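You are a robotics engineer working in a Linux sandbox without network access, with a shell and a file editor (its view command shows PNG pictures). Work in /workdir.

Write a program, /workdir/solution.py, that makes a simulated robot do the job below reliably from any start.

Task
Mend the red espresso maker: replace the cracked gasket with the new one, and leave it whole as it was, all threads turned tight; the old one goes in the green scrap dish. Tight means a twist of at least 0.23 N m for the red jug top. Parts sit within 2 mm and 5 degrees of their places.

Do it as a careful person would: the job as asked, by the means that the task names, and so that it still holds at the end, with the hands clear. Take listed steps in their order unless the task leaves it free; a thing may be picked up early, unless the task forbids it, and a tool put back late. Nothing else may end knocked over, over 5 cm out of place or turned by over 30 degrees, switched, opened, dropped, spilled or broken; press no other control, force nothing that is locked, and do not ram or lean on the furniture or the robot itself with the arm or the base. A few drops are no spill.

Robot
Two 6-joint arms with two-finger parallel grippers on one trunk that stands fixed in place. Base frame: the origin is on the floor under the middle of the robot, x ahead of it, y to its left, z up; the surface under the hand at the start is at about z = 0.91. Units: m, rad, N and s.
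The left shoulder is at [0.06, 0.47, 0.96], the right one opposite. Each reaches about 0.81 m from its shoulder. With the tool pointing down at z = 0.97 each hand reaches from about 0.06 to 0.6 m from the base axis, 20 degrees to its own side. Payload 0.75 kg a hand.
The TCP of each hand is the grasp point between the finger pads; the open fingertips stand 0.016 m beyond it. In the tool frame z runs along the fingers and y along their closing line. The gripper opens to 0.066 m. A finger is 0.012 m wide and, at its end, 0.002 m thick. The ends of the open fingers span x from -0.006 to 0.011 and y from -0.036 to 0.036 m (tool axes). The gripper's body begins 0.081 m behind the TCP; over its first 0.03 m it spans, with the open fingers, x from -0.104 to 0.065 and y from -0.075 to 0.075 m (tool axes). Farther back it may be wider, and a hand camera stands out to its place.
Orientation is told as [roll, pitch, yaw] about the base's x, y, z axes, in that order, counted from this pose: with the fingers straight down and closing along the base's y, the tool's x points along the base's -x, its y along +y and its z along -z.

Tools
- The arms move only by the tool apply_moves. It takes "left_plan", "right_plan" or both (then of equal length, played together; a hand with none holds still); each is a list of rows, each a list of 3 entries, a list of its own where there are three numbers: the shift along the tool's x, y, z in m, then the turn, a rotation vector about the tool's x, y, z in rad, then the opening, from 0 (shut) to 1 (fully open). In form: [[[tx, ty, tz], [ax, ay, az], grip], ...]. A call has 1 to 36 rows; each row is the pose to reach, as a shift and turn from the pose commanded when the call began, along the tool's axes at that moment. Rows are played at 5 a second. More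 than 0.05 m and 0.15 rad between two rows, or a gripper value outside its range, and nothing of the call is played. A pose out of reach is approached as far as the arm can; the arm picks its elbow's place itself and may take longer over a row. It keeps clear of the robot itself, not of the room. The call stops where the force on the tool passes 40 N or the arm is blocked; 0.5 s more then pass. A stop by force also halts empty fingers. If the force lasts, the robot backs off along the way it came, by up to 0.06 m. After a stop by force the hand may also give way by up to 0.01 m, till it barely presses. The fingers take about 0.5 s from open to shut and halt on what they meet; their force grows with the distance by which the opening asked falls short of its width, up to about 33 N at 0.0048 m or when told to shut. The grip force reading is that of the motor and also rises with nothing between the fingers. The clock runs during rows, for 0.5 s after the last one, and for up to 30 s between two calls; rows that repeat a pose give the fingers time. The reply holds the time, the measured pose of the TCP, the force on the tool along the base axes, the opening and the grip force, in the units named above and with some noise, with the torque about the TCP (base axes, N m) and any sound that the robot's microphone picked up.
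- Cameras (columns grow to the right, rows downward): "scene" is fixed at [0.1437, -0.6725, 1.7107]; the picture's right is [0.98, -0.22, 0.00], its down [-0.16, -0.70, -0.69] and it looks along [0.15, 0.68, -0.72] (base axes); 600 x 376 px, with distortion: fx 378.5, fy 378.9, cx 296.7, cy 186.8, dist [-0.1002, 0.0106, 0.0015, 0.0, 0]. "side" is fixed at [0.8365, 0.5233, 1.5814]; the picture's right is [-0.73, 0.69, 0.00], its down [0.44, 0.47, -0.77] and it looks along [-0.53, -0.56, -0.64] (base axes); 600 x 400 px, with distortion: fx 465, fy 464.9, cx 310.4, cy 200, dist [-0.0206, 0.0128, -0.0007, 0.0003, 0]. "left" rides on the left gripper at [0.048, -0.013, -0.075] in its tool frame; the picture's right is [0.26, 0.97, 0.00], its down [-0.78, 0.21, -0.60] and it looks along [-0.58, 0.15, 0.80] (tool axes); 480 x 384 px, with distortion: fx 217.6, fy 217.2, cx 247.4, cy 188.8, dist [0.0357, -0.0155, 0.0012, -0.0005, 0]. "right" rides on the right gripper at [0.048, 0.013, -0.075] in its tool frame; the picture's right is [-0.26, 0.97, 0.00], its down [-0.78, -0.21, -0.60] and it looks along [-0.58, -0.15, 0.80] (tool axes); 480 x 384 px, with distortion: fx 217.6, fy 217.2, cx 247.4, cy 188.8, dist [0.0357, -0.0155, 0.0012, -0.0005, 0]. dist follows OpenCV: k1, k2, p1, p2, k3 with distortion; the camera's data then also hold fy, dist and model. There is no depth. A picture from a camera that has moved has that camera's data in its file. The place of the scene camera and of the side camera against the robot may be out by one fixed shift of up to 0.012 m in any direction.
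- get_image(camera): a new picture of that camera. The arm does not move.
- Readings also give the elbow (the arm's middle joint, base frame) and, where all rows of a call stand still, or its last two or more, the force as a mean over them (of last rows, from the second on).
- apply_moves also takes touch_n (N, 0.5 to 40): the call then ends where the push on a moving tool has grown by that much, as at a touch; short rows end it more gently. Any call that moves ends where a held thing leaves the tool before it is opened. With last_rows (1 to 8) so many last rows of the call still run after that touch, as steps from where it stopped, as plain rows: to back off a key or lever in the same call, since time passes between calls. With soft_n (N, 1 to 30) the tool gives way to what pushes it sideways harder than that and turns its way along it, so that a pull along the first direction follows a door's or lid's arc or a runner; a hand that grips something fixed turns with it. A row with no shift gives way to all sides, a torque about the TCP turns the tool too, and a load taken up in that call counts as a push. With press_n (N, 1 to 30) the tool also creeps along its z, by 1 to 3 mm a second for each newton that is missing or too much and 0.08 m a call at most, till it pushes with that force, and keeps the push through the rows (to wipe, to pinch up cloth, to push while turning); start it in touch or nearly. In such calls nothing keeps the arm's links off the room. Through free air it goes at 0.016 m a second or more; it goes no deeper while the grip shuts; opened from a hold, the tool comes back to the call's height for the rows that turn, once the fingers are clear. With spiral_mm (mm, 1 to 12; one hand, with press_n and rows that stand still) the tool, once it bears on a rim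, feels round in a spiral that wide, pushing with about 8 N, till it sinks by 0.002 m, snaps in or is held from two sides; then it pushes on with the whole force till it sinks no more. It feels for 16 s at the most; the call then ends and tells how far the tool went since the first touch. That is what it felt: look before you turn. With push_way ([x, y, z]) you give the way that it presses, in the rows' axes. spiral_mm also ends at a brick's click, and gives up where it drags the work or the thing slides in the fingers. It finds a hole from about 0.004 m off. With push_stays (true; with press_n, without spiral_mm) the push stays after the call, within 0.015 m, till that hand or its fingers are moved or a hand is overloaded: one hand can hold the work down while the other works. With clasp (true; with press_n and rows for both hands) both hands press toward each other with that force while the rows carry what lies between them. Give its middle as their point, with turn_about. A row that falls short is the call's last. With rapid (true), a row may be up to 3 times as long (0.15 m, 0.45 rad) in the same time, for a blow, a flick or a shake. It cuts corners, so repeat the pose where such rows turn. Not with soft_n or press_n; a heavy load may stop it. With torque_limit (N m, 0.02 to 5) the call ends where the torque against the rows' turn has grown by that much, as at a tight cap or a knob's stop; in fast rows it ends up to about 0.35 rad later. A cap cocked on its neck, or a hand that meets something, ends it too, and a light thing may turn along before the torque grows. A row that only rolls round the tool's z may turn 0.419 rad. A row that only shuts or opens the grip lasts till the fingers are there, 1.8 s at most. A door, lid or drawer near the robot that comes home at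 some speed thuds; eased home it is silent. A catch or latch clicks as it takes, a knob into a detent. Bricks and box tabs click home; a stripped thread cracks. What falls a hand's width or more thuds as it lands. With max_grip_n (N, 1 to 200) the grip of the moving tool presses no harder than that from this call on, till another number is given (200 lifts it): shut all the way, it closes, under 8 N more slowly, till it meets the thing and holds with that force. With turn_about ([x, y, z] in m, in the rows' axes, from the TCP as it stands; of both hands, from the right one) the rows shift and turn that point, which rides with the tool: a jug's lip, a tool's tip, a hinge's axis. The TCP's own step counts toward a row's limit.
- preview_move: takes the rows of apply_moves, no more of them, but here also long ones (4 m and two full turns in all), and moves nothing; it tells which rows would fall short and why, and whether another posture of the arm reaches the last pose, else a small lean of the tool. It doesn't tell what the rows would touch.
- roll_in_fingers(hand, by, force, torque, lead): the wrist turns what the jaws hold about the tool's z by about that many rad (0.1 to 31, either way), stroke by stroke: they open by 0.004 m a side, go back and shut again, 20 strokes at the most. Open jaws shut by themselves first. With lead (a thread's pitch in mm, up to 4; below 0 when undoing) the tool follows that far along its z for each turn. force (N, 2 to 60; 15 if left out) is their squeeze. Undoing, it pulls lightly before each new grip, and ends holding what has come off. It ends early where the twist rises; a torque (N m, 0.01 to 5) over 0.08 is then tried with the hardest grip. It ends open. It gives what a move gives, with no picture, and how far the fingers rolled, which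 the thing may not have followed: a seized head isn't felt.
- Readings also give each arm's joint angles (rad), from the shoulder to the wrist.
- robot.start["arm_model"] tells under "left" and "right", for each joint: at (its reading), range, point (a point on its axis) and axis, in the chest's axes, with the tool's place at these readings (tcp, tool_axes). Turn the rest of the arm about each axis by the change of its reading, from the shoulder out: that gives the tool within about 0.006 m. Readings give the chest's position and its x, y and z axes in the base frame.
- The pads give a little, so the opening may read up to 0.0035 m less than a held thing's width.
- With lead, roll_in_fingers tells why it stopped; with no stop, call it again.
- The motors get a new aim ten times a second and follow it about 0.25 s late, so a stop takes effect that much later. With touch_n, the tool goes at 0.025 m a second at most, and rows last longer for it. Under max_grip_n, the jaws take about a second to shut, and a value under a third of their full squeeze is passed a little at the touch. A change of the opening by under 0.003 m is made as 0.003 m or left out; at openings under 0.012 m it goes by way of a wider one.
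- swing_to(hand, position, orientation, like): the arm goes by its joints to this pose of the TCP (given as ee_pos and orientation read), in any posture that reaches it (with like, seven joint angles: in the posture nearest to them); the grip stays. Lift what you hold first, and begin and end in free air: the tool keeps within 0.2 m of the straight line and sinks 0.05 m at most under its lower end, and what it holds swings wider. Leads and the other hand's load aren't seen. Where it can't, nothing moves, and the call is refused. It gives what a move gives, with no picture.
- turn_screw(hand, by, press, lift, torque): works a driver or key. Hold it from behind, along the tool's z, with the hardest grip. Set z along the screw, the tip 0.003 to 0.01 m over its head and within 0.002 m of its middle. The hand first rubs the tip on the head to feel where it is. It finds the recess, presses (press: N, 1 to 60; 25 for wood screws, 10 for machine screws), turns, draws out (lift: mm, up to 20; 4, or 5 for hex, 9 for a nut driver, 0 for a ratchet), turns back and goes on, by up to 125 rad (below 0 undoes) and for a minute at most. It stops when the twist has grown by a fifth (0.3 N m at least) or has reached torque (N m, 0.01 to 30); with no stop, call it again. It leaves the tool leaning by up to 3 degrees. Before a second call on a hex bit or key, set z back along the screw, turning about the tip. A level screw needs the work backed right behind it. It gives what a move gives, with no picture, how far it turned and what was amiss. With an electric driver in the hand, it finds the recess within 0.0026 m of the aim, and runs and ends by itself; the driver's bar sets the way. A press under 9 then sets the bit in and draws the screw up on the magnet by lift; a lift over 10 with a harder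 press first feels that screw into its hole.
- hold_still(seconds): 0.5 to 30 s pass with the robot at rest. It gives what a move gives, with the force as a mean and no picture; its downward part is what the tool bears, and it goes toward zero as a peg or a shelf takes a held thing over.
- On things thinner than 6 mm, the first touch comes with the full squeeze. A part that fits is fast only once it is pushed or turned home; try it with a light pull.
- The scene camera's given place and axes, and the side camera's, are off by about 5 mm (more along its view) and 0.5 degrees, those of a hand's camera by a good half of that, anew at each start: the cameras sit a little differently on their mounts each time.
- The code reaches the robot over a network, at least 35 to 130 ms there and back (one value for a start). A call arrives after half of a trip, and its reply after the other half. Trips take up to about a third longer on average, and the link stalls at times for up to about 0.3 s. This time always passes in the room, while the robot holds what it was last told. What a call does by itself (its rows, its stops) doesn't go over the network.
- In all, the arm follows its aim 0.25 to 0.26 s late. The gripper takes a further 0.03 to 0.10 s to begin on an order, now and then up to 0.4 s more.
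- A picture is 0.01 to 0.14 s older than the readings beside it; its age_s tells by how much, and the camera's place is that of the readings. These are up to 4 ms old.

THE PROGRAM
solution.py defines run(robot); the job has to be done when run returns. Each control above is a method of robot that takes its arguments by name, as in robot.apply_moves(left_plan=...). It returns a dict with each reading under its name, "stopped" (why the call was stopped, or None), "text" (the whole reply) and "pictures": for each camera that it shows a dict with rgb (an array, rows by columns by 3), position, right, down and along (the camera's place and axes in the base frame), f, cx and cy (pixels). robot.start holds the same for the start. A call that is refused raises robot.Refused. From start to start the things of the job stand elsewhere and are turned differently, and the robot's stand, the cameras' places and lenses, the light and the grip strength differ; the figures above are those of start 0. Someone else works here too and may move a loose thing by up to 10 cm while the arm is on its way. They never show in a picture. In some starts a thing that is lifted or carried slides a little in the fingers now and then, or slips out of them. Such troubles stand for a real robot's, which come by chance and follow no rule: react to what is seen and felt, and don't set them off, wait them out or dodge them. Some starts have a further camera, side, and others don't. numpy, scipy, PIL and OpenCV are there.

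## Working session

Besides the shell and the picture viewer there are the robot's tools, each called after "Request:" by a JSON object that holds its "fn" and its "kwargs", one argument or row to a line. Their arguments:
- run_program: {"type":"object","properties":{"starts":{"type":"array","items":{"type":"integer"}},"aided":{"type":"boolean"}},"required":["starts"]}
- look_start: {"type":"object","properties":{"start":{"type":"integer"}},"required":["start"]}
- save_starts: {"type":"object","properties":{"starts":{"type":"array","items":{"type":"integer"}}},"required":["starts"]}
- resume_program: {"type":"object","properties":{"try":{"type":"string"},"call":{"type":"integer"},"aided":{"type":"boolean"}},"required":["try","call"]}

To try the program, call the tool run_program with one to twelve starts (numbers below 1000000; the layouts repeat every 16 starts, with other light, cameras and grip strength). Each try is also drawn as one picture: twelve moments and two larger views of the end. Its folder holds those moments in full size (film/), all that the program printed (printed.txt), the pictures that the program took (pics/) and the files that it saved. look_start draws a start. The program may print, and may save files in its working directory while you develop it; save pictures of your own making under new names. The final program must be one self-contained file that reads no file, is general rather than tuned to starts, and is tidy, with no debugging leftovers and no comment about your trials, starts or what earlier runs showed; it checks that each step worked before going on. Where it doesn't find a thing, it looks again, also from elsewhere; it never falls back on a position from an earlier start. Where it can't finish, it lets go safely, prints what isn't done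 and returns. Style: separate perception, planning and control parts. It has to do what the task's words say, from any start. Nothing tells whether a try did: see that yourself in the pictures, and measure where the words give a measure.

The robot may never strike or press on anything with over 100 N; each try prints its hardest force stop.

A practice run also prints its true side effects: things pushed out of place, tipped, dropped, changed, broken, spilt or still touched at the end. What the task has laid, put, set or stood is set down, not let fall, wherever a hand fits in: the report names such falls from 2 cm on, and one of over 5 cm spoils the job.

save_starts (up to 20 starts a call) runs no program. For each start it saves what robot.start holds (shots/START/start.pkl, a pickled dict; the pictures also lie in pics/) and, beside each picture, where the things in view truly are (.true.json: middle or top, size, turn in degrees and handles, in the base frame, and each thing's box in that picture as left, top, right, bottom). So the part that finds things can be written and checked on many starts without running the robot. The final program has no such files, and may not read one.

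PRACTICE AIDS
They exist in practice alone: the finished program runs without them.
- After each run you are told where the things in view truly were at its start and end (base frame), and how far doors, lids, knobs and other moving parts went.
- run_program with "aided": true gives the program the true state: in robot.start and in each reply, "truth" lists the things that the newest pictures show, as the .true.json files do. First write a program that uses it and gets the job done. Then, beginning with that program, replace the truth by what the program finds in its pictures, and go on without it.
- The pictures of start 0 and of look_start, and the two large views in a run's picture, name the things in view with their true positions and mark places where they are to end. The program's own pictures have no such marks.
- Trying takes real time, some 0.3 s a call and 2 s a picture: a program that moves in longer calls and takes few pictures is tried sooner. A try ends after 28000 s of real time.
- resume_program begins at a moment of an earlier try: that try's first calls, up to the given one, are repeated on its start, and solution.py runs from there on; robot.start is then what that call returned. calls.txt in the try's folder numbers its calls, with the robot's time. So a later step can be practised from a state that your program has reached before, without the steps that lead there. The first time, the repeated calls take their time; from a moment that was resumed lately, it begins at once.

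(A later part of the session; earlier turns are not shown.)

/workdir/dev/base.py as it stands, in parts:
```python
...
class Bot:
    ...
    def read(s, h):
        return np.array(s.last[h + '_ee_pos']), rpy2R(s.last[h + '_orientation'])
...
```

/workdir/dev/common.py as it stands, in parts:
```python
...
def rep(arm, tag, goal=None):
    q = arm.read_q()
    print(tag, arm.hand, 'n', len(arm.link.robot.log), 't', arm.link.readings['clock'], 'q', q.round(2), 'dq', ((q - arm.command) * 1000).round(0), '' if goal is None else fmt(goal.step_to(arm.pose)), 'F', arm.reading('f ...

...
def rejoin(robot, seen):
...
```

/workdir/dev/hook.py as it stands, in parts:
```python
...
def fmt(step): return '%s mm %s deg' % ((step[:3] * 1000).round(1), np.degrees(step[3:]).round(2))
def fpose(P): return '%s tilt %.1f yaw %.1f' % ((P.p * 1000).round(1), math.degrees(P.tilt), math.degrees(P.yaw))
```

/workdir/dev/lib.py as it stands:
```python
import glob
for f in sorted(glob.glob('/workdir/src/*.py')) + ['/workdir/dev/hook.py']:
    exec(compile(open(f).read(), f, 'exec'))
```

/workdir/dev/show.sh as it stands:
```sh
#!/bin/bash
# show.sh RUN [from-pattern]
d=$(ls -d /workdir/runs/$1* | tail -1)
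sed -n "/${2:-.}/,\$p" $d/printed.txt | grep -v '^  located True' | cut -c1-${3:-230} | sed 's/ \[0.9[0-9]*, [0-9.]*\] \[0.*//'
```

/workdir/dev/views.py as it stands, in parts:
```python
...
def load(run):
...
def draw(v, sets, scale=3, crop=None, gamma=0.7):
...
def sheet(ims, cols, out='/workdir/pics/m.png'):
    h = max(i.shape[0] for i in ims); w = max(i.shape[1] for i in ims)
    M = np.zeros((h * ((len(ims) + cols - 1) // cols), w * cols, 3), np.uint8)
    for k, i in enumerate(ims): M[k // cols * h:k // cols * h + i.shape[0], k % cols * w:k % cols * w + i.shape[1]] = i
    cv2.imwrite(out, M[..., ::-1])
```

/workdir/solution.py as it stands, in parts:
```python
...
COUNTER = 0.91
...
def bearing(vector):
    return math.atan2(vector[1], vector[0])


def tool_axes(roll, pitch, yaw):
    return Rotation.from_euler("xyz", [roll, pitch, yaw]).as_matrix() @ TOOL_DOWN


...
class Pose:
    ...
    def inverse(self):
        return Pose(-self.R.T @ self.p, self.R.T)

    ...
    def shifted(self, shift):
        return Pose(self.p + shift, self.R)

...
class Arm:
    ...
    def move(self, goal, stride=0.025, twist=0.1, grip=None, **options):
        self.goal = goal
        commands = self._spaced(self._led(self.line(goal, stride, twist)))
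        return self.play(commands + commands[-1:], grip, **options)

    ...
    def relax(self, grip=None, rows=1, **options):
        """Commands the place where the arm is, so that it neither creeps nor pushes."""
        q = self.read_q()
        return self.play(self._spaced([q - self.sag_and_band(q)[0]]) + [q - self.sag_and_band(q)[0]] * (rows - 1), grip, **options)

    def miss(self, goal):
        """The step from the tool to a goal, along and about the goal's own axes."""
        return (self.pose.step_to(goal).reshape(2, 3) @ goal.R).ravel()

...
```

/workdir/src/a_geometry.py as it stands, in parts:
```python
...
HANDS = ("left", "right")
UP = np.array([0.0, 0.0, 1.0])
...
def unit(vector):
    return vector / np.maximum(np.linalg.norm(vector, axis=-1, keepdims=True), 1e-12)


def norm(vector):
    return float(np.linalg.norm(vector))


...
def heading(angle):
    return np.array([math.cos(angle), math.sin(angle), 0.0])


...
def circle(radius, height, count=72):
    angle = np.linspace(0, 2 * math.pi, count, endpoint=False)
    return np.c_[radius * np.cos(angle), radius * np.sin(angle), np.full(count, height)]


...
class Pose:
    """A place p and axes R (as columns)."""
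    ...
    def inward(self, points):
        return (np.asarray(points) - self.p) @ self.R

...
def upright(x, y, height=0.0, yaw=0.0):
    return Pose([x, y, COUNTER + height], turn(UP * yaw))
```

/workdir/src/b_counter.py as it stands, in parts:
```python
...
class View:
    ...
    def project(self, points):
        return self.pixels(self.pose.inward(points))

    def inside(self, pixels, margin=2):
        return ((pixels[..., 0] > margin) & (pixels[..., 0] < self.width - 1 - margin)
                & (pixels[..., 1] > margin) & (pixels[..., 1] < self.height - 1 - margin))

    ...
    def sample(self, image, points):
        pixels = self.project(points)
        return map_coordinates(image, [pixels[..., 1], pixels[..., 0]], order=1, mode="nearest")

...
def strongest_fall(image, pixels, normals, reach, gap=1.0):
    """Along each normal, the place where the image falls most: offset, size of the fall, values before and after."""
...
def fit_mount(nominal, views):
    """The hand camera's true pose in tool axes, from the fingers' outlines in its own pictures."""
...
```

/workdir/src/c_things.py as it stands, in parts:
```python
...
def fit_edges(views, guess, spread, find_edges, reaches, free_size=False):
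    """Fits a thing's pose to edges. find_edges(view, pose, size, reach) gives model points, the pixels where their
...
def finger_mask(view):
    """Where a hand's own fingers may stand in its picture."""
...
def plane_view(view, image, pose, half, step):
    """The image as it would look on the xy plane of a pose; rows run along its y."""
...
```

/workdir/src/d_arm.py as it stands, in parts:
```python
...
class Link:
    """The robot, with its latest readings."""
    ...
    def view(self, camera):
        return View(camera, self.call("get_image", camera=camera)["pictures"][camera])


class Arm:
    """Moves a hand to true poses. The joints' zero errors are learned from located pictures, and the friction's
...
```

View /workdir/pics/m.png

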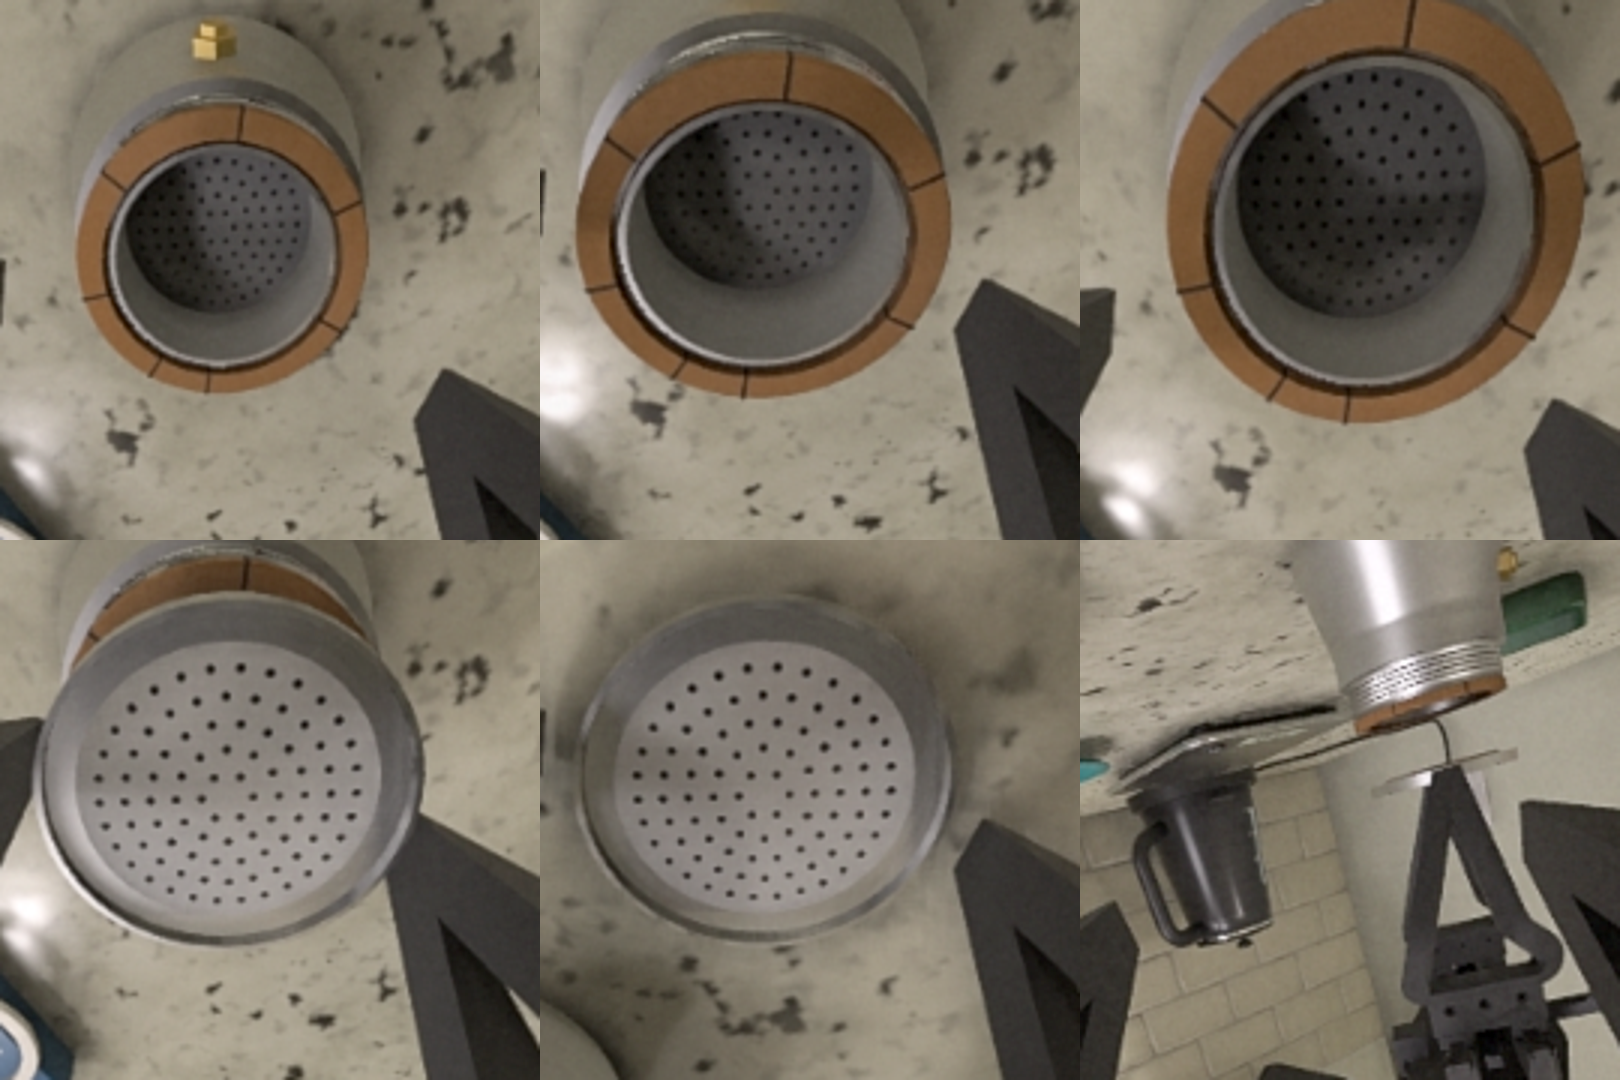

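```bash
cd /workdir; cat > dev/r1.py <<'E'
exec(open('/workdir/dev/views.py').read())
vs = load('018')
for i, v in enumerate(vs): print(i, v.camera, fpose(v.pose))
c = np.array([0.3805, 0.1272])
ims = []
for i in (18, 19, 20):
    v = vs[i]; v.mount = v.pose; v.camera = 'x'
    for h in (0.0625, 0.061):
        im, ok = plane_view(v, v.rgb, upright(*c, h), 0.034, 0.00012)
        im = (255 * (im / 255.) ** 0.7).astype(np.uint8).copy(); m = len(im) // 2
        for r in (0.0285, 0.0225) if h > 0.062 else (0.021, 0.022):
            for a in np.arange(0, 6.28, 0.1): cv2.circle(im, (int(round(m + r / 0.00012 * math.cos(a))), int(round(m + r / 0.00012 * math.sin(a)))), 1, (0, 255, 0), -1)
        ims.append(im)
sheet(ims[::2] + ims[1::2], 3)
E
python3 dev/r1.py
```

```text
0 scene [ 143.6 -665.6 1703.8] tilt 136.0 yaw -12.7
1 left [ 281.7  382.7 1220. ] tilt 140.2 yaw 88.5
2 left [ 289.7  221.  1222.5] tilt 143.7 yaw 64.8
3 right [ 277.4 -270.7 1232.7] tilt 144.3 yaw 117.7
4 right [ 266.2 -108.5 1224.1] tilt 143.2 yaw 132.3
5 left [ 338.4  147.4 1084.3] tilt 143.1 yaw 58.2
6 left [ 338.3  148.1 1070.4] tilt 143.2 yaw 58.2
7 left [ 338.9  147.1 1061.5] tilt 143.6 yaw 58.0
8 left [ 338.9  147.2 1061.7] tilt 143.6 yaw 58.0
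9 left [ 338.5  147.  1082.3] tilt 143.6 yaw 58.1
10 side [ 836.5  523.3 1581.4] tilt 130.1 yaw 136.5
11 right [193.  -70.  998.8] tilt 75.9 yaw 125.4
12 left [ 305.2  236.4 1011.9] tilt 143.4 yaw 64.1
13 left [ 301.7  235.6 1001.2] tilt 143.6 yaw 63.3
14 left [ 301.6  235.6 1001.8] tilt 143.7 yaw 63.6
15 left [ 301.2  236.3 1029.2] tilt 143.2 yaw 63.7
16 left [ 337.   147.7 1097.2] tilt 143.7 yaw 58.0
17 left [ 338.3  148.3 1063.1] tilt 143.6 yaw 58.2
18 left [ 351.   134.3 1065.1] tilt 143.4 yaw 58.2
19 right [192.6 -70.2 999.6] tilt 75.8 yaw 125.4
20 side [ 836.5  523.3 1581.4] tilt 130.1 yaw 136.5
```

View /workdir/pics/m.png

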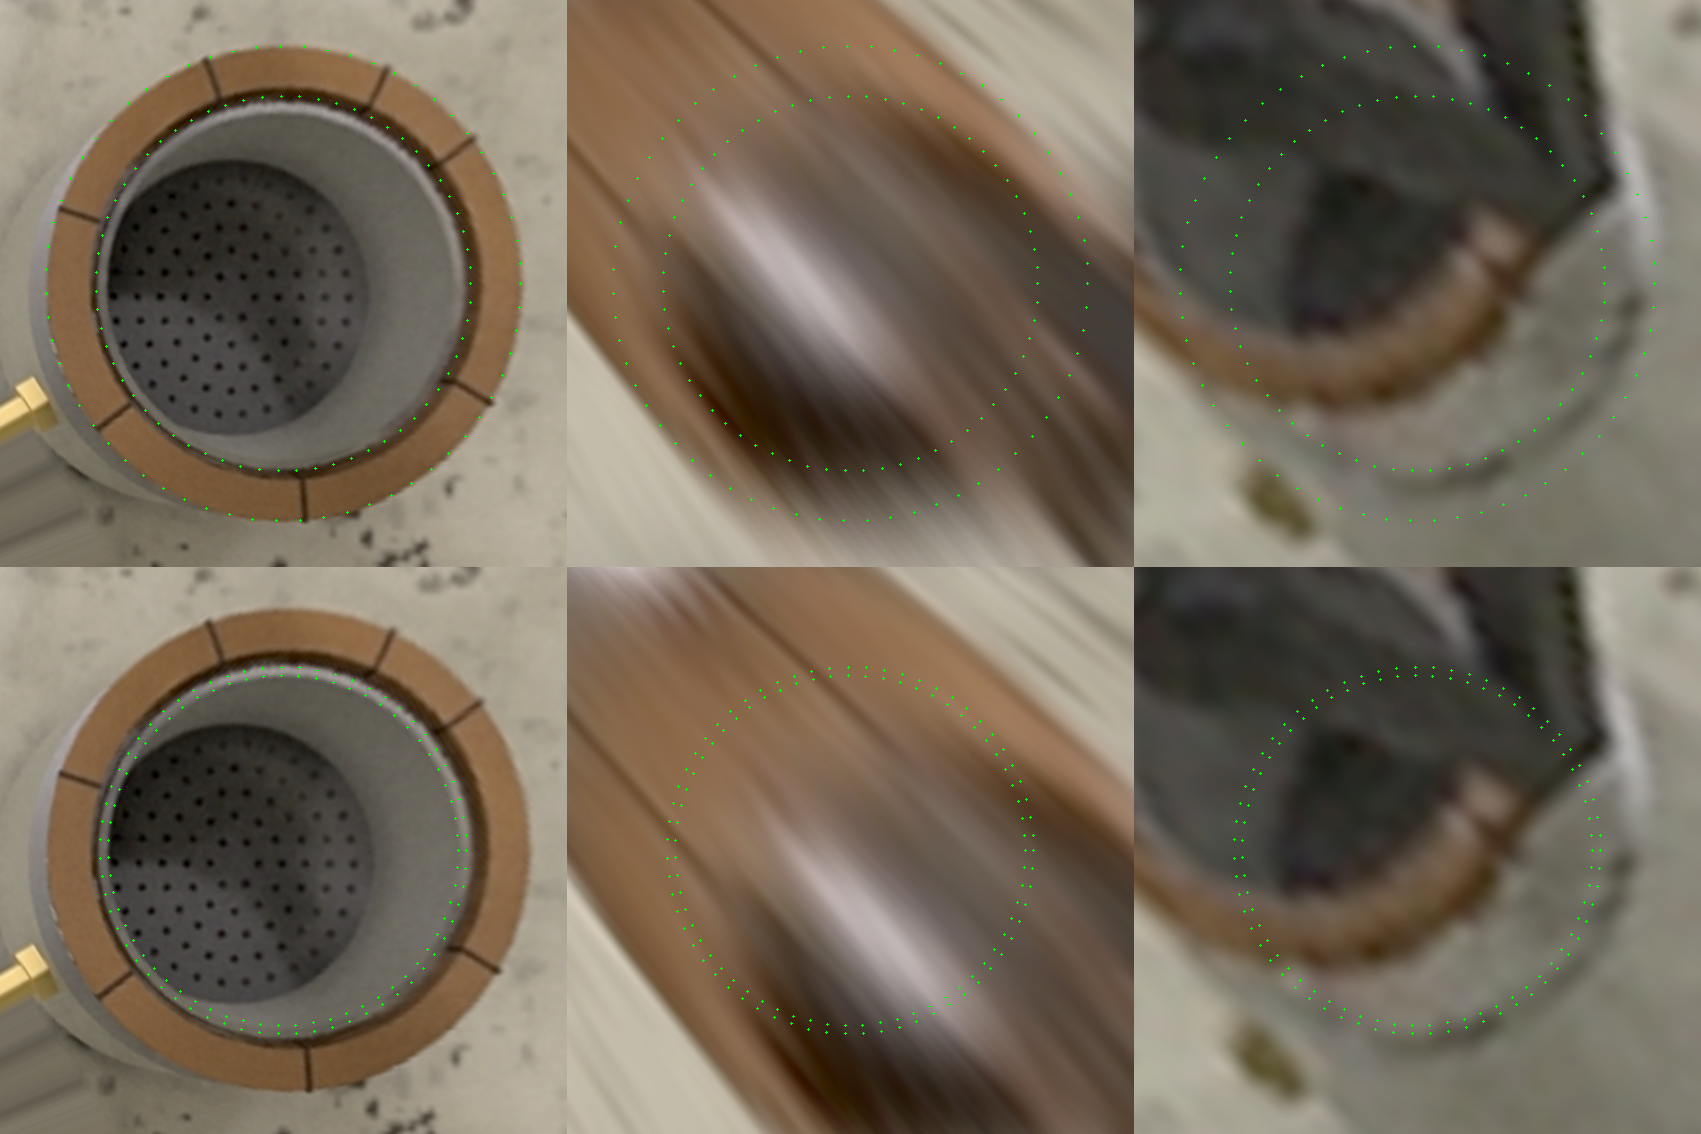

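```bash
cd /workdir; cat >> src/c_things.py <<'E'
# A gasket's frame lies in its upper face.
RING_OUTER, RING_INNER, RING_THICKNESS = 0.0285, 0.0230, 0.0035


def brownness(view):
    colour = view.colour
    return 3 * (colour[..., 0] - colour[..., 2]) / (colour.sum(2) + 0.25)


def whiteness(view):
    return np.log(view.colour.min(2) + 0.15)


def spot_ring(view, image, guess, reach):
    """A gasket's rough pose in the plane of the guess: a ring that stands out in the image nearly all round."""
    step, half, sectors = 0.001, 36, 12
    flat, valid = plane_view(view, image, guess, reach + half * step, step)
    flat, valid = cv2.GaussianBlur(flat, (0, 0), 0.8), valid.astype(np.float32)
    size = len(flat) - 2 * half

    def at(source, radius, angle):
        x, y = (half + round(radius / step * along) for along in heading(angle)[:2])
        return source[y:y + size, x:x + size]

    total, count = np.zeros((size, size), np.float32), np.zeros((size, size), np.float32)
    for angle in np.linspace(0, 2 * math.pi, 48, endpoint=False):
        inner, middle, outer = (at(flat, radius, angle) for radius in (0.019, 0.0257, 0.0325))
        shown = at(valid, 0.019, angle) * at(valid, 0.0325, angle)
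        total += shown * np.clip((middle - np.maximum(inner, outer)) / 0.15, -1, 1)
        count += shown
    _, score, _, corner = cv2.minMaxLoc(cv2.GaussianBlur(total / np.maximum(count, 30), (0, 0), 0.8))
    spot_ring.score = score
    place = guess.outward(np.r_[(np.array(corner) - size // 2) * step, 0])
    return Pose(place, guess.R) if score > 0.4 else None


def circle_edges(view, image, pose, radius, outward, reach, least):
    """Edges along a circle that bounds a face, where the face's wall is turned away from the camera."""
    points = circle(radius, 0.0, 90)
    walls = points / radius * outward
    points, walls = (part[(walls * unit(pose.inward(view.pose.p) - points)).sum(1) < 0.06] for part in (points, walls))
    pixels = view.project(pose.outward(points))
    along = unit(view.project(pose.outward(points + 1e-4 * np.cross(UP, walls))) - pixels)
    normals = np.c_[along[:, 1], -along[:, 0]]
    normals *= np.sign(((view.project(pose.outward(points + 1e-4 * walls)) - pixels) * normals).sum(1))[:, None]
    offset, fall = strongest_fall(image, pixels, normals, reach, 1.25)[:2]
    pixels = pixels + offset[:, None] * normals
    sought = view.inside(pixels, 3) & (view.sample(finger_mask(view), pose.outward(points)) == 0)
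    good = sought & (fall > least)
    return points[good], pixels[good], normals[good], int(sought.sum())


def find_ring(view, shade, guess, reach, spread=(0.005, 0.005, 0.004, 0.02, 0.02, 0)):
    """A gasket's pose, or None. shade gives the image in which it stands out."""
    image = shade(view)

    def edges(view, pose, size, reach):
        both = [circle_edges(view, image, pose, radius, outward, reach, 0.06)
                for radius, outward in ((RING_OUTER, 1), (RING_INNER, -1))]
        return tuple(np.vstack(parts) for parts in list(zip(*both))[:3]) + (max(both[0][3] + both[1][3], 50),)

    pose = spot_ring(view, image, guess, reach)
    if pose is None:
        return None
    scale = view.focal[0] / norm(pose.p - view.pose.p)
    pose, _, share = fit_edges([view], pose, spread, edges, (max(2.5, 0.0025 * scale), 2.5, 2, 2))
    find_ring.share = share
    return pose if share > 0.55 else None


E
cat > dev/r2.py <<'E'
exec(open('/workdir/dev/views.py').read())
def load2(run):
    vs = load(run)
    d = sorted(glob.glob('/workdir/runs/%s*' % run))[-1]
    start, log = pickle.load(open(d + '/log.pkl', 'rb'))
    class Rb: pass
    Rb.start = start
    for h in HANDS:
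        arm = Arm(Link(Rb), h, None); mine = [v for v in vs if v.camera == h]
        m = fit_mount(arm.nominal_mount, mine[:2])
        for v in mine: v.mount = m
    return vs
if __name__ == '__main__':
    vs = load2('018'); ims = []
    for i, v in enumerate(vs):
        for shade, g in ((brownness, upright(0.38, 0.127, 0.0625)), (whiteness, upright(0.44, -0.02, 0.0235))):
            t = time.time(); find_ring.share = 0; p = find_ring(v, shade, g, 0.04)
            print(i, v.camera, shade.__name__, round(spot_ring.score, 2), round(find_ring.share, 2), p and fpose(p), round(time.time() - t, 2))
            if p is not None: ims.append(draw(v, [(p.outward(circle(r, 0)), (0, 255, 0)) for r in (RING_OUTER, RING_INNER)], 4 if shade is whiteness else 2, (p.p, 150)))
    sheet(ims, 6)
E
python3 dev/r2.py
```

```text
0 scene brownness 0.06 0 None 0.01
0 scene whiteness 0.97 1.0 [443.5 -13.8 934.9] tilt 2.0 yaw 0.0 0.04
1 left brownness 0.11 0 None 0.01
1 left whiteness 0.0 0 None 0.01
2 left brownness 0.06 0 None 0.01
2 left whiteness 0.23 0 None 0.01
3 right brownness 0.0 0 None 0.01
3 right whiteness 1.0 1.0 [442.6 -15.5 935.1] tilt 0.3 yaw 0.0 0.03
4 right brownness 0.04 0 None 0.01
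4 right whiteness 1.0 1.0 [442.5 -15.1 935. ] tilt 0.6 yaw 0.0 0.04
5 left brownness -0.0 0 None 0.01
5 left whiteness 0.98 1.0 [443.3 -14.5 933.7] tilt 0.4 yaw 0.0 0.03
6 left brownness 0.07 0 None 0.01
6 left whiteness 0.98 1.0 [443.2 -14.6 933.8] tilt 0.3 yaw 0.0 0.03
7 left brownness 0.05 0 None 0.01
7 left whiteness 0.98 1.0 [443.4 -14.7 933.5] tilt 0.3 yaw 0.0 0.04
8 left brownness 0.04 0 None 0.01
8 left whiteness 0.89 1.0 [442.8 -14.2 934.1] tilt 0.2 yaw 0.0 0.04
9 left brownness 0.17 0 None 0.01
9 left whiteness 0.88 1.0 [443.  -14.4 933.8] tilt 0.3 yaw 0.0 0.04
10 side brownness 0.58 0.7 [374.2 118.5 981.8] tilt 0.9 yaw 0.0 0.04
10 side whiteness 0.93 1.0 [435.2 -26.3 941.5] tilt 2.6 yaw -0.0 0.04
11 right brownness 0.12 0 None 0.01
11 right whiteness 0.86 0.99 [444.5 -14.6 933.4] tilt 0.8 yaw -0.0 0.04
12 left brownness 0.69 0.68 [376.2 131.1 972.7] tilt 3.4 yaw -0.0 0.04
12 left whiteness 0.11 0 None 0.01
13 left brownness 0.38 0 None 0.01
13 left whiteness 0.02 0 None 0.01
14 left brownness 0.44 0.44 None 0.05
14 left whiteness 0.07 0 None 0.01
15 left brownness 0.93 0.98 [380.7 126.8 972.8] tilt 0.7 yaw -0.0 0.04
15 left whiteness 0.29 0 None 0.01
16 left brownness 1.0 0.99 [380.9 127.1 972. ] tilt 1.3 yaw 0.0 0.03
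16 left whiteness 0.97 1.0 [442.7 -13.8 934.3] tilt 0.3 yaw 0.0 0.04
17 left brownness 1.0 0.93 [381. 127. 972.] tilt 0.3 yaw 0.0 0.04
17 left whiteness 0.98 1.0 [443.6 -15.2 933.3] tilt 0.4 yaw 0.0 0.04
18 left brownness 1.0 0.94 [380.8 127.3 972.1] tilt 0.5 yaw -0.0 0.04
18 left whiteness 0.99 1.0 [443.2 -14.5 933.7] tilt 0.4 yaw 0.0 0.04
19 right brownness 0.13 0 None 0.01
19 right whiteness 0.85 0.98 [444.3 -14.6 933.5] tilt 0.9 yaw -0.0 0.04
20 side brownness 0.61 0.86 [376.5 120.  985.4] tilt 2.4 yaw 0.0 0.04
20 side whiteness 0.93 1.0 [435.4 -26.1 941.8] tilt 2.6 yaw -0.0 0.04
```

View /workdir/pics/m.png

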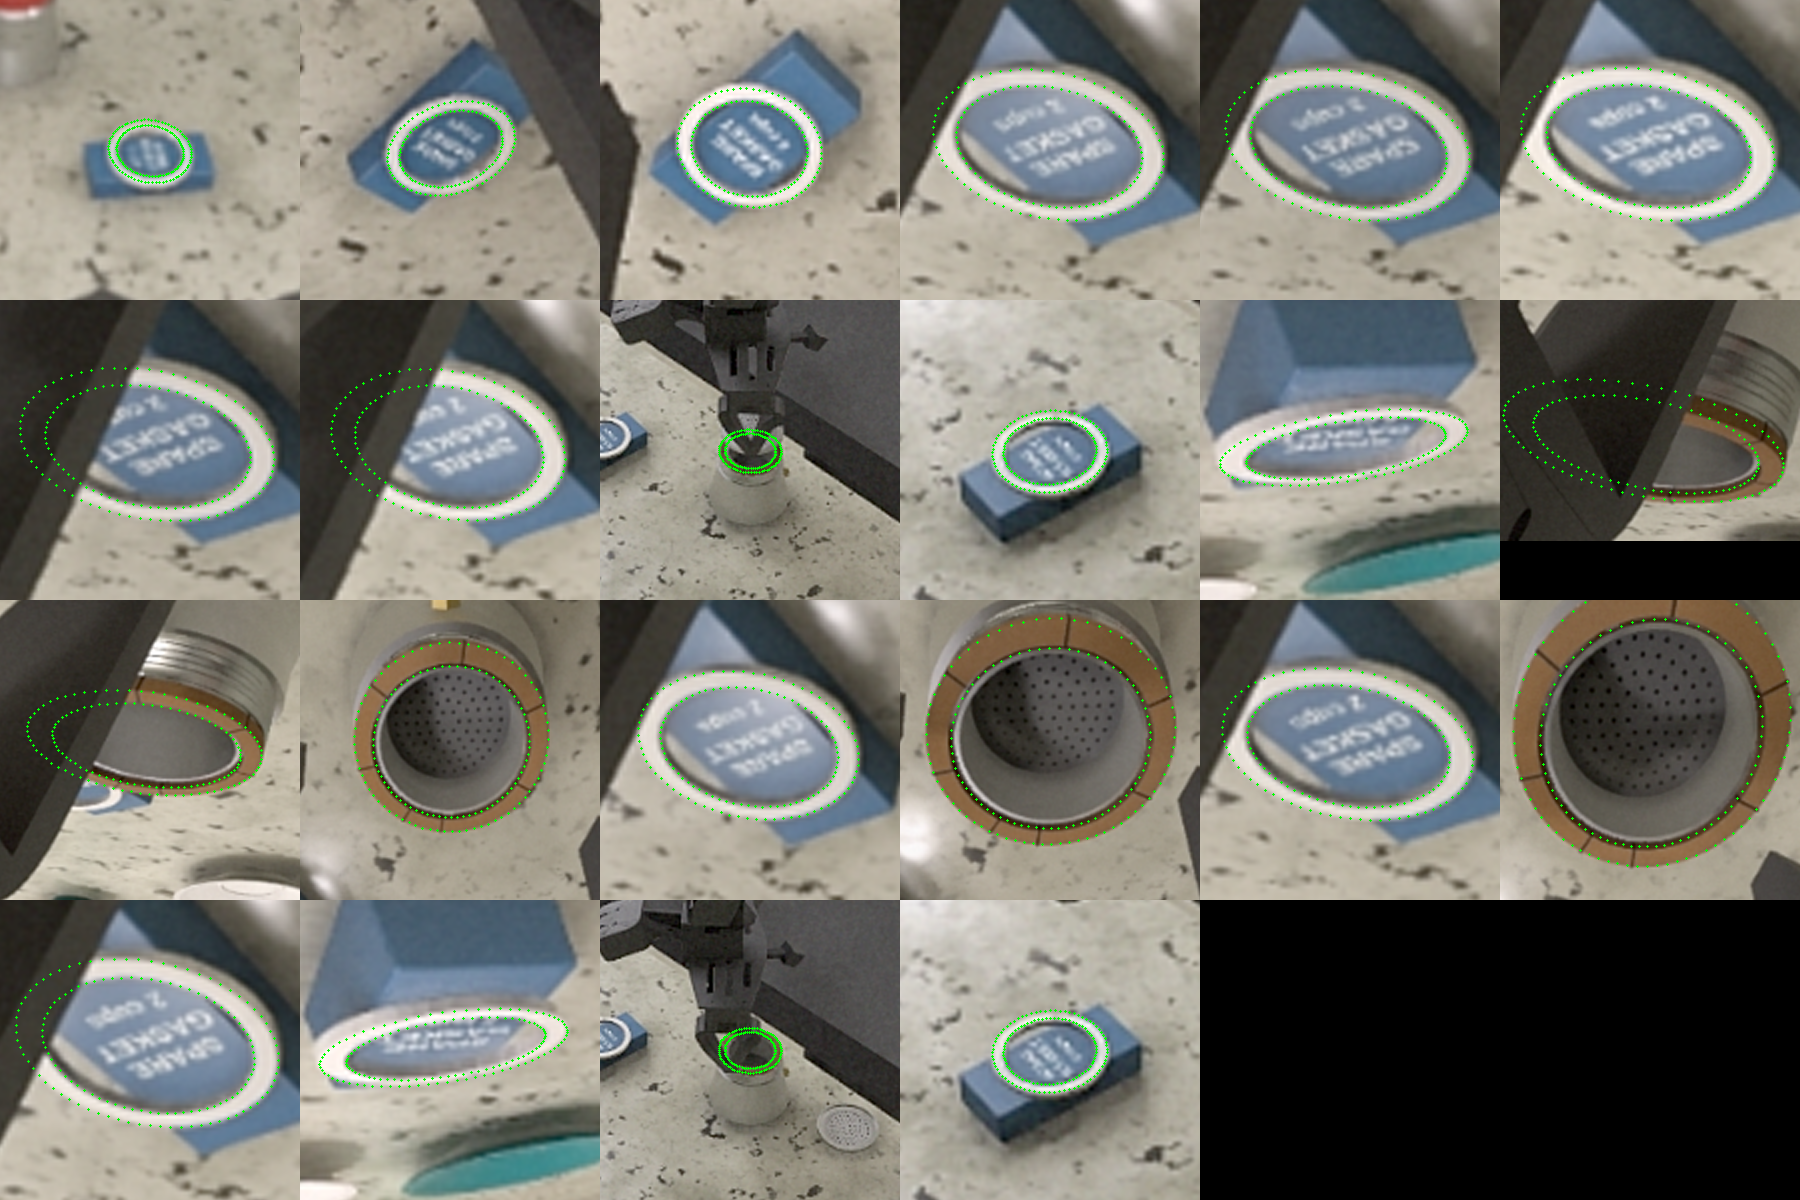

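```bash
cd /workdir; cat dev/lay.py | head -40; python3 dev/lay.py; cat > dev/e15.py <<'E'
RESUME = ('012', 8)
TIP = np.array([0.0045, 0, 0.0166])
def explore(robot, seen):
    link, cm, L, R, look = rejoin(robot, seen)
    pot = upright(0.3806, 0.127); az = bearing(pot.p - L.chain.shoulder)
    Rt = tool_axes(0, 0, az)
    def at(c, h, Rt=Rt, tip=TIP): return Pose(np.r_[c[:2], COUNTER + h] - Rt @ tip, Rt)
    def settle(goal, slack):
        n = len(robot.log); ok = L.settle(goal, slack); print('settle', ok, len(robot.log) - n, fmt(L.miss(goal)))
    def ring(shade, guess, *names):
        v = look(L, *names); p = find_ring(v, shade, guess, 0.02)
        print('ring', p and fpose(p), 'in hand', p and fpose(L.pose.inverse() @ p), spot_ring.score, find_ring.share); return p
    FINE = np.array([0.002, 0.0007, 0.0005, 0.007, 0.02, 0.05])
    L.move(at(pot.p, 0.072)); old = ring(brownness, upright(0.3806, 0.127, 0.0625))
    settle(at(old.p, 0.068), FINE * 2)
    goal = at(old.p, 0.060); settle(goal, FINE); old = ring(brownness, old)
    here = L.pose
    for force in (2, 5, 10):
        L.relax(0.0, 8, max_grip_n=force); rep(L, 'shut %s' % force); p = ring(brownness, old)
        L.move(here.shifted(UP * 0.008), 0.003); rep(L, 'lifted'); p = ring(brownness, old.shifted(UP * 0.006), 'crack', 'funnel', 'boiler'); look(R)
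        if p is not None and p.p[2] > old.p[2] + 0.004: break
        L.relax(1.0, 4); settle(goal, FINE)
    for force in (5, 10, 20):
        L.relax(0.0, 8, max_grip_n=force); rep(L, 'shut %s' % force); p = ring(brownness, old.shifted(UP * 0.006))
E
cat src/*.py dev/hook.py dev/common.py dev/e15.py > solution.py
```

```text
exec(open('/workdir/dev/lib.py').read())
import json
im = np.full((4*330, 4*420, 3), 255, np.uint8)
for s in range(16):
    T = {}
    for f in glob.glob('/workdir/shots/%d/pics/*.true.json' % s):
        d = json.load(open(f)); d = d if isinstance(d, list) else d.get('things', d)
        for t in d: T[t['name']] = t
    b, g, di = T.get('two-cup boiler'), T.get('new gasket'), T.get('green scrap dish')
    dl = lambda t: math.hypot(t['centre'][0] - .06, t['centre'][1] - .47); dr = lambda t: math.hypot(t['centre'][0] - .06, t['centre'][1] + .47)
    print(s, 'pot', b['centre'][:2], 'h', (b['yaw'] + 360) % 360 - 180, 'L %.2f R %.2f' % (dl(b), dr(b)), '| ring', g and (g['centre'][:2], g['yaw'], 'L %.2f R %.2f' % (dl(g), dr(g))), '| dish', di and (di['centre'][:2], di['yaw'], 'L %.2f' % dl(di)), [k for k in T if k not in ('two-cup boiler','new gasket','green scrap dish','red jug top','spares box','scrap top','kitchen scale tare button')])
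    P = lambda x, y: (int((s % 4) * 420 + 330 - y * 520), int((s // 4) * 330 + 400 - x * 520))
    cv2.rectangle(im, P(0.26, 0.6), P(0.75, -0.17), (200, 200, 200))
    cv2.putText(im, str(s), P(0.7, 0.58), 0, 0.7, (0, 0, 0))
    cv2.ellipse(im, P(.06, .47), (int(.48 * 520),) * 2, 0, -100, -25, (255, 200, 200))
    cv2.circle(im, P(*b['centre'][:2]), 20, (0, 0, 255), 2); h = heading(math.radians(b['yaw'] + 180)) * .069
    cv2.line(im, P(*b['centre'][:2]), P(b['centre'][0] + h[0], b['centre'][1] + h[1]), (0, 0, 0), 3)
    for n, c in (('spares box', (255, 0, 0)), ('green scrap dish', (0, 160, 0))):
        t = T.get(n)
        if t:
            pts = upright(*t['centre'][:2], 0, math.radians(t['yaw'])).outward(np.array([[1, 1, 0], [1, -1, 0], [-1, -1, 0], [-1, 1, 0]]) * t['size'] / 2)
            cv2.polylines(im, [np.array([P(*p[:2]) for p in pts])], True, c, 2)
    cv2.circle(im, P(.664, .185), 3, (0, 0, 0))
cv2.imwrite('/workdir/pics/m.png', im)
s, log = pickle.load(open('/workdir/runs/012_start0/log.pkl', 'rb'))
ch = Chain(s, 'left'); d = []
for n, k, r in log:
    if 'left_ee_pos' in r: d.append(ch.pose(np.array(r['left_joint angles'])[JOINTS]).p - r['left_ee_pos'])
print(np.mean(d, 0) * 1000, np.std(d, 0) * 1000)
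print(sorted(set(r['left_joint angles'][1] for n, k, r in log if 'left_ee_pos' in r)))
print(sorted(set(r['left_ee_pos'][2] for n, k, r in log if 'left_ee_pos' in r)))
print(ch.limits, ch.points, ch.tool.p)
0 pot [0.379, 0.115] h 44.0 L 0.48 R 0.67 | ring ([0.442, -0.023], -96.0, 'L 0.62 R 0.59') | dish ([0.485, 0.299], 148.0, 'L 0.46') ['scrap']
1 pot [0.381, 0.118] h 145.0 L 0.48 R 0.67 | ring ([0.332, -0.042], -103.0, 'L 0.58 R 0.51') | dish ([0.441, 0.405], -58.0, 'L 0.39') ['scrap', 'espresso cup', 'pantry cupboard drawer']
2 pot [0.358, 0.191] h 64.0 L 0.41 R 0.73 | ring ([0.386, -0.037], -52.0, 'L 0.60 R 0.54') | dish ([0.364, 0.348], -105.0, 'L 0.33') ['scrap', 'espresso cup', 'pantry cupboard drawer']
3 pot [0.451, 0.159] h 75.0 L 0.50 R 0.74 | ring ([0.334, 0.035], -101.0, 'L 0.51 R 0.57') | dish ([0.463, 0.33], 15.0, 'L 0.43') ['scrap', 'pantry cupboard drawer', 'espresso cup', 'kitchen scale']
4 pot [0.355, 0.215] h 126.0 L 0.39 R 0.75 | ring ([0.316, -0.045], -87.0, 'L 0.58 R 0.50') | dish ([0.393, 0.355], -74.0, 'L 0.35') ['scrap', 'espresso cup', 'pantry cupboard drawer']
5 pot [0.356, 0.046] h 86.0 L 0.52 R 0.59 | ring ([0.435, -0.077], -87.0, 'L 0.66 R 0.54') | dish ([0.461, 0.187], -12.0, 'L 0.49') ['scrap', 'saucer', 'top cutlery unit drawer']
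6 pot [0.346, 0.201] h 34.0 L 0.39 R 0.73 | ring ([0.325, 0.072], -80.0, 'L 0.48 R 0.60') | dish ([0.339, 0.379], 178.0, 'L 0.29') ['scrap']
7 pot [0.421, 0.177] h 80.0 L 0.46 R 0.74 | ring ([0.447, -0.022], -92.0, 'L 0.63 R 0.59') | dish ([0.556, 0.311], -101.0, 'L 0.52') ['scrap', 'espresso cup']
8 pot [0.347, 0.155] h 55.0 L 0.43 R 0.69 | ring ([0.32, -0.076], -75.0, 'L 0.60 R 0.47') | dish ([0.455, 0.361], -61.0, 'L 0.41') ['scrap', 'espresso cup', 'pantry cupboard drawer']
9 pot [0.398, 0.24] h 35.0 L 0.41 R 0.79 | ring ([0.511, -0.094], -99.0, 'L 0.72 R 0.59') | dish ([0.521, 0.389], -106.0, 'L 0.47') ['scrap', 'espresso cup', 'pantry cupboard drawer']
10 pot [0.357, 0.094] h 127.0 L 0.48 R 0.64 | ring ([0.445, -0.043], -115.0, 'L 0.64 R 0.57') | dish ([0.46, 0.256], -19.0, 'L 0.45') ['scrap', 'espresso cup', 'pantry cupboard drawer']
11 pot [0.363, 0.39] h 41.0 L 0.31 R 0.91 | ring ([0.381, 0.019], -79.0, 'L 0.55 R 0.58') | dish ([0.367, 0.252], 97.0, 'L 0.38') ['scrap', 'pantry cupboard drawer', 'espresso cup']
12 pot [0.404, -0.144] h 33.0 L 0.70 R 0.47 | ring ([0.372, -0.017], -110.0, 'L 0.58 R 0.55') | dish ([0.462, 0.298], -154.0, 'L 0.44') ['scrap']
13 pot [0.325, 0.117] h 62.0 L 0.44 R 0.64 | ring ([0.476, -0.109], -122.0, 'L 0.71 R 0.55') | dish ([0.462, 0.241], 180.0, 'L 0.46') ['scrap', 'espresso cup', 'pantry cupboard drawer']
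14 pot [0.406, 0.102] h 81.0 L 0.51 R 0.67 | ring ([0.387, -0.057], -70.0, 'L 0.62 R 0.53') | dish ([0.509, 0.399], -81.0, 'L 0.45') ['scrap', 'espresso cup', 'pantry cupboard drawer']
15 pot [0.383, 0.142] h 48.0 L 0.46 R 0.69 | ring ([0.464, -0.054], -108.0, 'L 0.66 R 0.58') | dish ([0.451, 0.284], -103.0, 'L 0.43') ['scrap', 'espresso cup', 'pantry cupboard drawer']
[-0.0346 -0.1254 -0.0462] [0.2578 0.2512 0.3339]
[-0.208, -0.18, -0.178, -0.176, -0.169, -0.168, -0.166, 0.155, 0.161, 0.162, 0.164, 0.166, 0.168, 0.295, 0.3, 0.304, 0.307, 0.309, 0.321, 0.333, 0.335, 0.337, 0.339, 0.346, 0.351, 0.353, 0.358, 0.36, 0.363, 0.367, 0.408, 0.415, 0.417, 0.419, 0.421, 0.422, 0.424, 0.426, 0.428, 0.429, 0.431, 0.445, 0.452, 0.471, 0.473, 0.476, 0.478, 0.48, 0.489, 0.49, 0.513]
[0.9997, 1.0009, 1.0032, 1.0137, 1.0234, 1.0235, 1.0237, 1.0247, 1.0434, 1.0435, 1.0436, 1.0439, 1.0443, 1.0448, 1.0449, 1.0451, 1.0454, 1.0457, 1.0458, 1.0459, 1.0461, 1.0462, 1.0463, 1.0464, 1.0477, 1.0667, 1.0705, 1.0706, 1.0712, 1.0745, 1.0747, 1.0748, 1.0749, 1.075, 1.0752, 1.0755, 1.0756, 1.0757, 1.0758, 1.0762, 1.0763, 1.0764, 1.0765, 1.077, 1.0771, 1.0773, 1.0778, 1.0779, 1.0782, 1.0784, 1.0819, 1.0842, 1.0858, 1.0863, 1.1004, 1.1007, 1.1024, 1.1028, 1.1035, 1.1046, 1.1048, 1.105, 1.1068, 1.1078, 1.1081, 1.1197, 1.1198, 1.1199, 1.1494, 1.1523, 1.1529, 1.153, 1.1531, 1.1532, 1.1533, 1.1534, 1.1535, 1.1536, 1.1537, 1.1538]
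[[-3.0543  3.0543]
 [-1.8151  1.2217]
 [ 0.0349  3.1067]
 [-3.0543  3.0543]
 [-1.8326  2.1991]
 [-3.0543  3.0543]] [[0.06   0.4699 0.912 ]
 [0.06   0.4699 0.96  ]
 [0.1002 0.4236 1.2596]
 [0.2252 0.2796 1.3198]
 [0.2877 0.2076 1.3499]
 [0.2869 0.2084 1.2452]] [0.2863 0.2092 1.1502]
```

Request:
{"fn": "resume_program", "kwargs": {
  "try": "018_start0",
  "call": 219,
  "aided": true
}}

```text
refused: call: 1 to 192 in that try
```

```bash
cd /workdir; ls runs | tail -1; dev/show.sh 019 RESUMED; ls runs/019*/pics | grep png
```

```text
018_start0ls: cannot access '/workdir/runs/019*': No such file or directory
sed: can't read /printed.txt: No such file or directory
ls: cannot access 'runs/019*/pics': No such file or directory
```

Request:
{"fn": "resume_program", "kwargs": {
  "try": "018_start0",
  "call": 186,
  "aided": true
}}

```text
start 0: the program ran to its end; ended at 329 s after 41 calls; force stops 0; side effects: sp worn is still touched; sp worn does not stay where it was left; picture: runs/019_start0/film.png
truly, at the start (base frame, m): two-cup boiler middle [0.379, 0.115, 0.939], turned -136.0 degrees; new gasket middle [0.442, -0.023, 0.932], turned -96.0 degrees; red jug top middle [0.387, 0.123, 1.013], turned -136.0 degrees; scrap top [0.485, 0.299, 0.914], turned 148.0 degrees; green scrap dish middle [0.485, 0.299, 0.919], turned 148.0 degrees; spares box middle [0.442, -0.023, 0.92], turned -96.0 degrees; kitchen scale tare button middle [0.664, 0.185, 0.929], slid to -0.0 (shut 0.0, open 0.002)
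truly, at the end (base frame, m): two-cup boiler middle [0.379, 0.119, 0.939], turned -120.0 degrees; two-cup funnel middle [0.379, 0.118, 0.944], turned -120.0 degrees; new gasket middle [0.442, -0.023, 0.932], turned -96.0 degrees; filter plate middle [0.343, 0.21, 0.913], turned -114.0 degrees; red jug top middle [0.339, 0.32, 0.963], turned 172.0 degrees; cracked gasket middle [0.379, 0.119, 0.971], turned -125.0 degrees; scrap top [0.485, 0.299, 0.914], turned 148.0 degrees; spares box middle [0.442, -0.023, 0.92], turned -96.0 degrees; green scrap dish middle [0.485, 0.299, 0.919], turned 148.0 degrees; kitchen scale tare button middle [0.664, 0.185, 0.929], slid to -0.0 (shut 0.0, open 0.002); pantry cupboard drawer middle [0.54, 0.285, 0.781], slid to 0.0 (shut 0.0, open 0.475); saucer middle [0.7, 0.05, 0.918], turned -90.0 degrees; saucer middle [0.68, -0.09, 0.918], turned -90.0 degrees; top cutlery unit drawer middle [0.54, -0.148, 0.78], slid to 0.0 (shut 0.0, open 0.475); kitchen scale middle [0.75, 0.24, 0.919], turned -90.0 degrees
truly, parts that move: kitchen scale tare button slides from 0 (shut) to 2 (open) mm: -0 at the start, -0 to -0 on the way, -0 at the end; pantry cupboard drawer slides from 0 (shut) to 475 (open) mm: 0 at the start, 0 to 0 on the way, 0 at the end; top cutlery unit drawer slides from 0 (shut) to 475 (open) mm: 0 at the start, 0 to 0 on the way, 0 at the end
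 truth cracked gasket [0.38, 0.119, 0.971] -125.0 0 [0.969, 0.973] [0.057, 0.057, 0.004]
ring [381.4 127.1 971.9] tilt 1.0 yaw -0.0 in hand [ 3.   0.7 26.3] tilt 178.5 yaw 133.0 0.8249015212059021 1.0
  located True 258 surprise [-0.1 -0.1 -0.1] mm [-0.03 -0.01  0.03] deg
settle True 4 [-0.1  0.   0.2] mm [-0.01  0.21 -0.05] deg
shut 10 left n 35 t 311.6 q [ 0.79  0.42  1.23  0.11  1.5  -0.01] dq [ 0. 24.  8.  2. -2. -0.]  F [3.5, -3.3, 0.8] T [0.11, 0.08, 0.0] o 0.0554 12.3 None
  located True 414 surprise [ 0.1  0.  -0.1] mm [-0.01 -0.01  0.04] deg
ring [380.8 126.7 972.1] tilt 0.6 yaw 0.0 in hand [ 4.1  0.1 14. ] tilt 179.2 yaw 133.1 0.999544620513916 0.8928571428571429
lifted left n 38 t 315.2 q [ 0.79  0.43  1.18  0.11  1.56 -0.01] dq [ 0. 24.  5.  0.  2.  0.]  F [-2.8, 1.6, -2.4] T [-0.13, -0.04, 0.04] o 0.0248 0.0 None
  located True 306 surprise [ 0.   0.2 -0. ] mm [-0.02  0.03  0.  ] deg
      truth two-cup boiler [0.379, 0.119, 0.939] -120.0 0 [0.91, 0.968] [0.077, 0.077, 0.058]
      truth two-cup funnel [0.379, 0.119, 0.944] -121.0 0 [0.918, 0.971] [0.054, 0.054, 0.053]
      truth cracked gasket [0.379, 0.119, 0.971] -125.0 0 [0.969, 0.973] [0.057, 0.057, 0.004]
ring [380.8 127.1 972.5] tilt 1.7 yaw 0.0 in hand [ 2.2 -0.5 19.7] tilt 179.8 yaw 133.2 0.8005082607269287 0.9032258064516129
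  located True 254 surprise [ 0.   0.1 -0. ] mm [ 0.02  0.06 -0.  ] deg
settle True 2 [0.3 0.2 0.1] mm [-0.02 -0.6  -0.07] deg
shut 5 left n 44 t 323.2 q [ 0.79  0.43  1.21  0.11  1.53 -0.01] dq [-0. 24.  5.  0.  5.  0.]  F [0.7, -0.1, -0.7] T [0.05, 0.03, -0.01] o 0.0558 4.4 None
  located True 427 surprise [ 0.  -0.2  0.3] mm [-0.01 -0.02  0.  ] deg
ring [380.7 126.8 972.1] tilt 1.5 yaw 0.0 in hand [ 3.9 -0.  15.1] tilt 179.3 yaw 133.0 0.9173896312713623 0.9176470588235294
shut 10 left n 46 t 326.1 q [ 0.79  0.43  1.21  0.11  1.53 -0.01] dq [-0. 24.  5. -0. -0. -0.]  F [1.5, -2.4, 0.2] T [0.05, 0.07, -0.01] o 0.0554 8.9 None
  located True 426 surprise [-0.2 -0.1 -0.1] mm [ 0.02  0.02 -0.02] deg
ring [380.8 126.8 972.1] tilt 1.5 yaw 0.0 in hand [ 3.9 -0.  15.2] tilt 179.1 yaw 133.0 0.9201766848564148 0.8928571428571429
shut 20 left n 48 t 329.1 q [ 0.79  0.43  1.21  0.11  1.53 -0.01] dq [-0. 24.  7.  0. -1. -0.]  F [2.6, -3.2, 1.0] T [0.03, 0.0, -0.01] o 0.0553 18.8 None
  located True 422 surprise [0.1 0.  0. ] mm [0.   0.   0.01] deg
ring [380.8 126.9 972.1] tilt 1.8 yaw 0.0 in hand [ 3.8 -0.1 15.2] tilt 178.8 yaw 133.0 0.9116500616073608 0.8809523809523809
```

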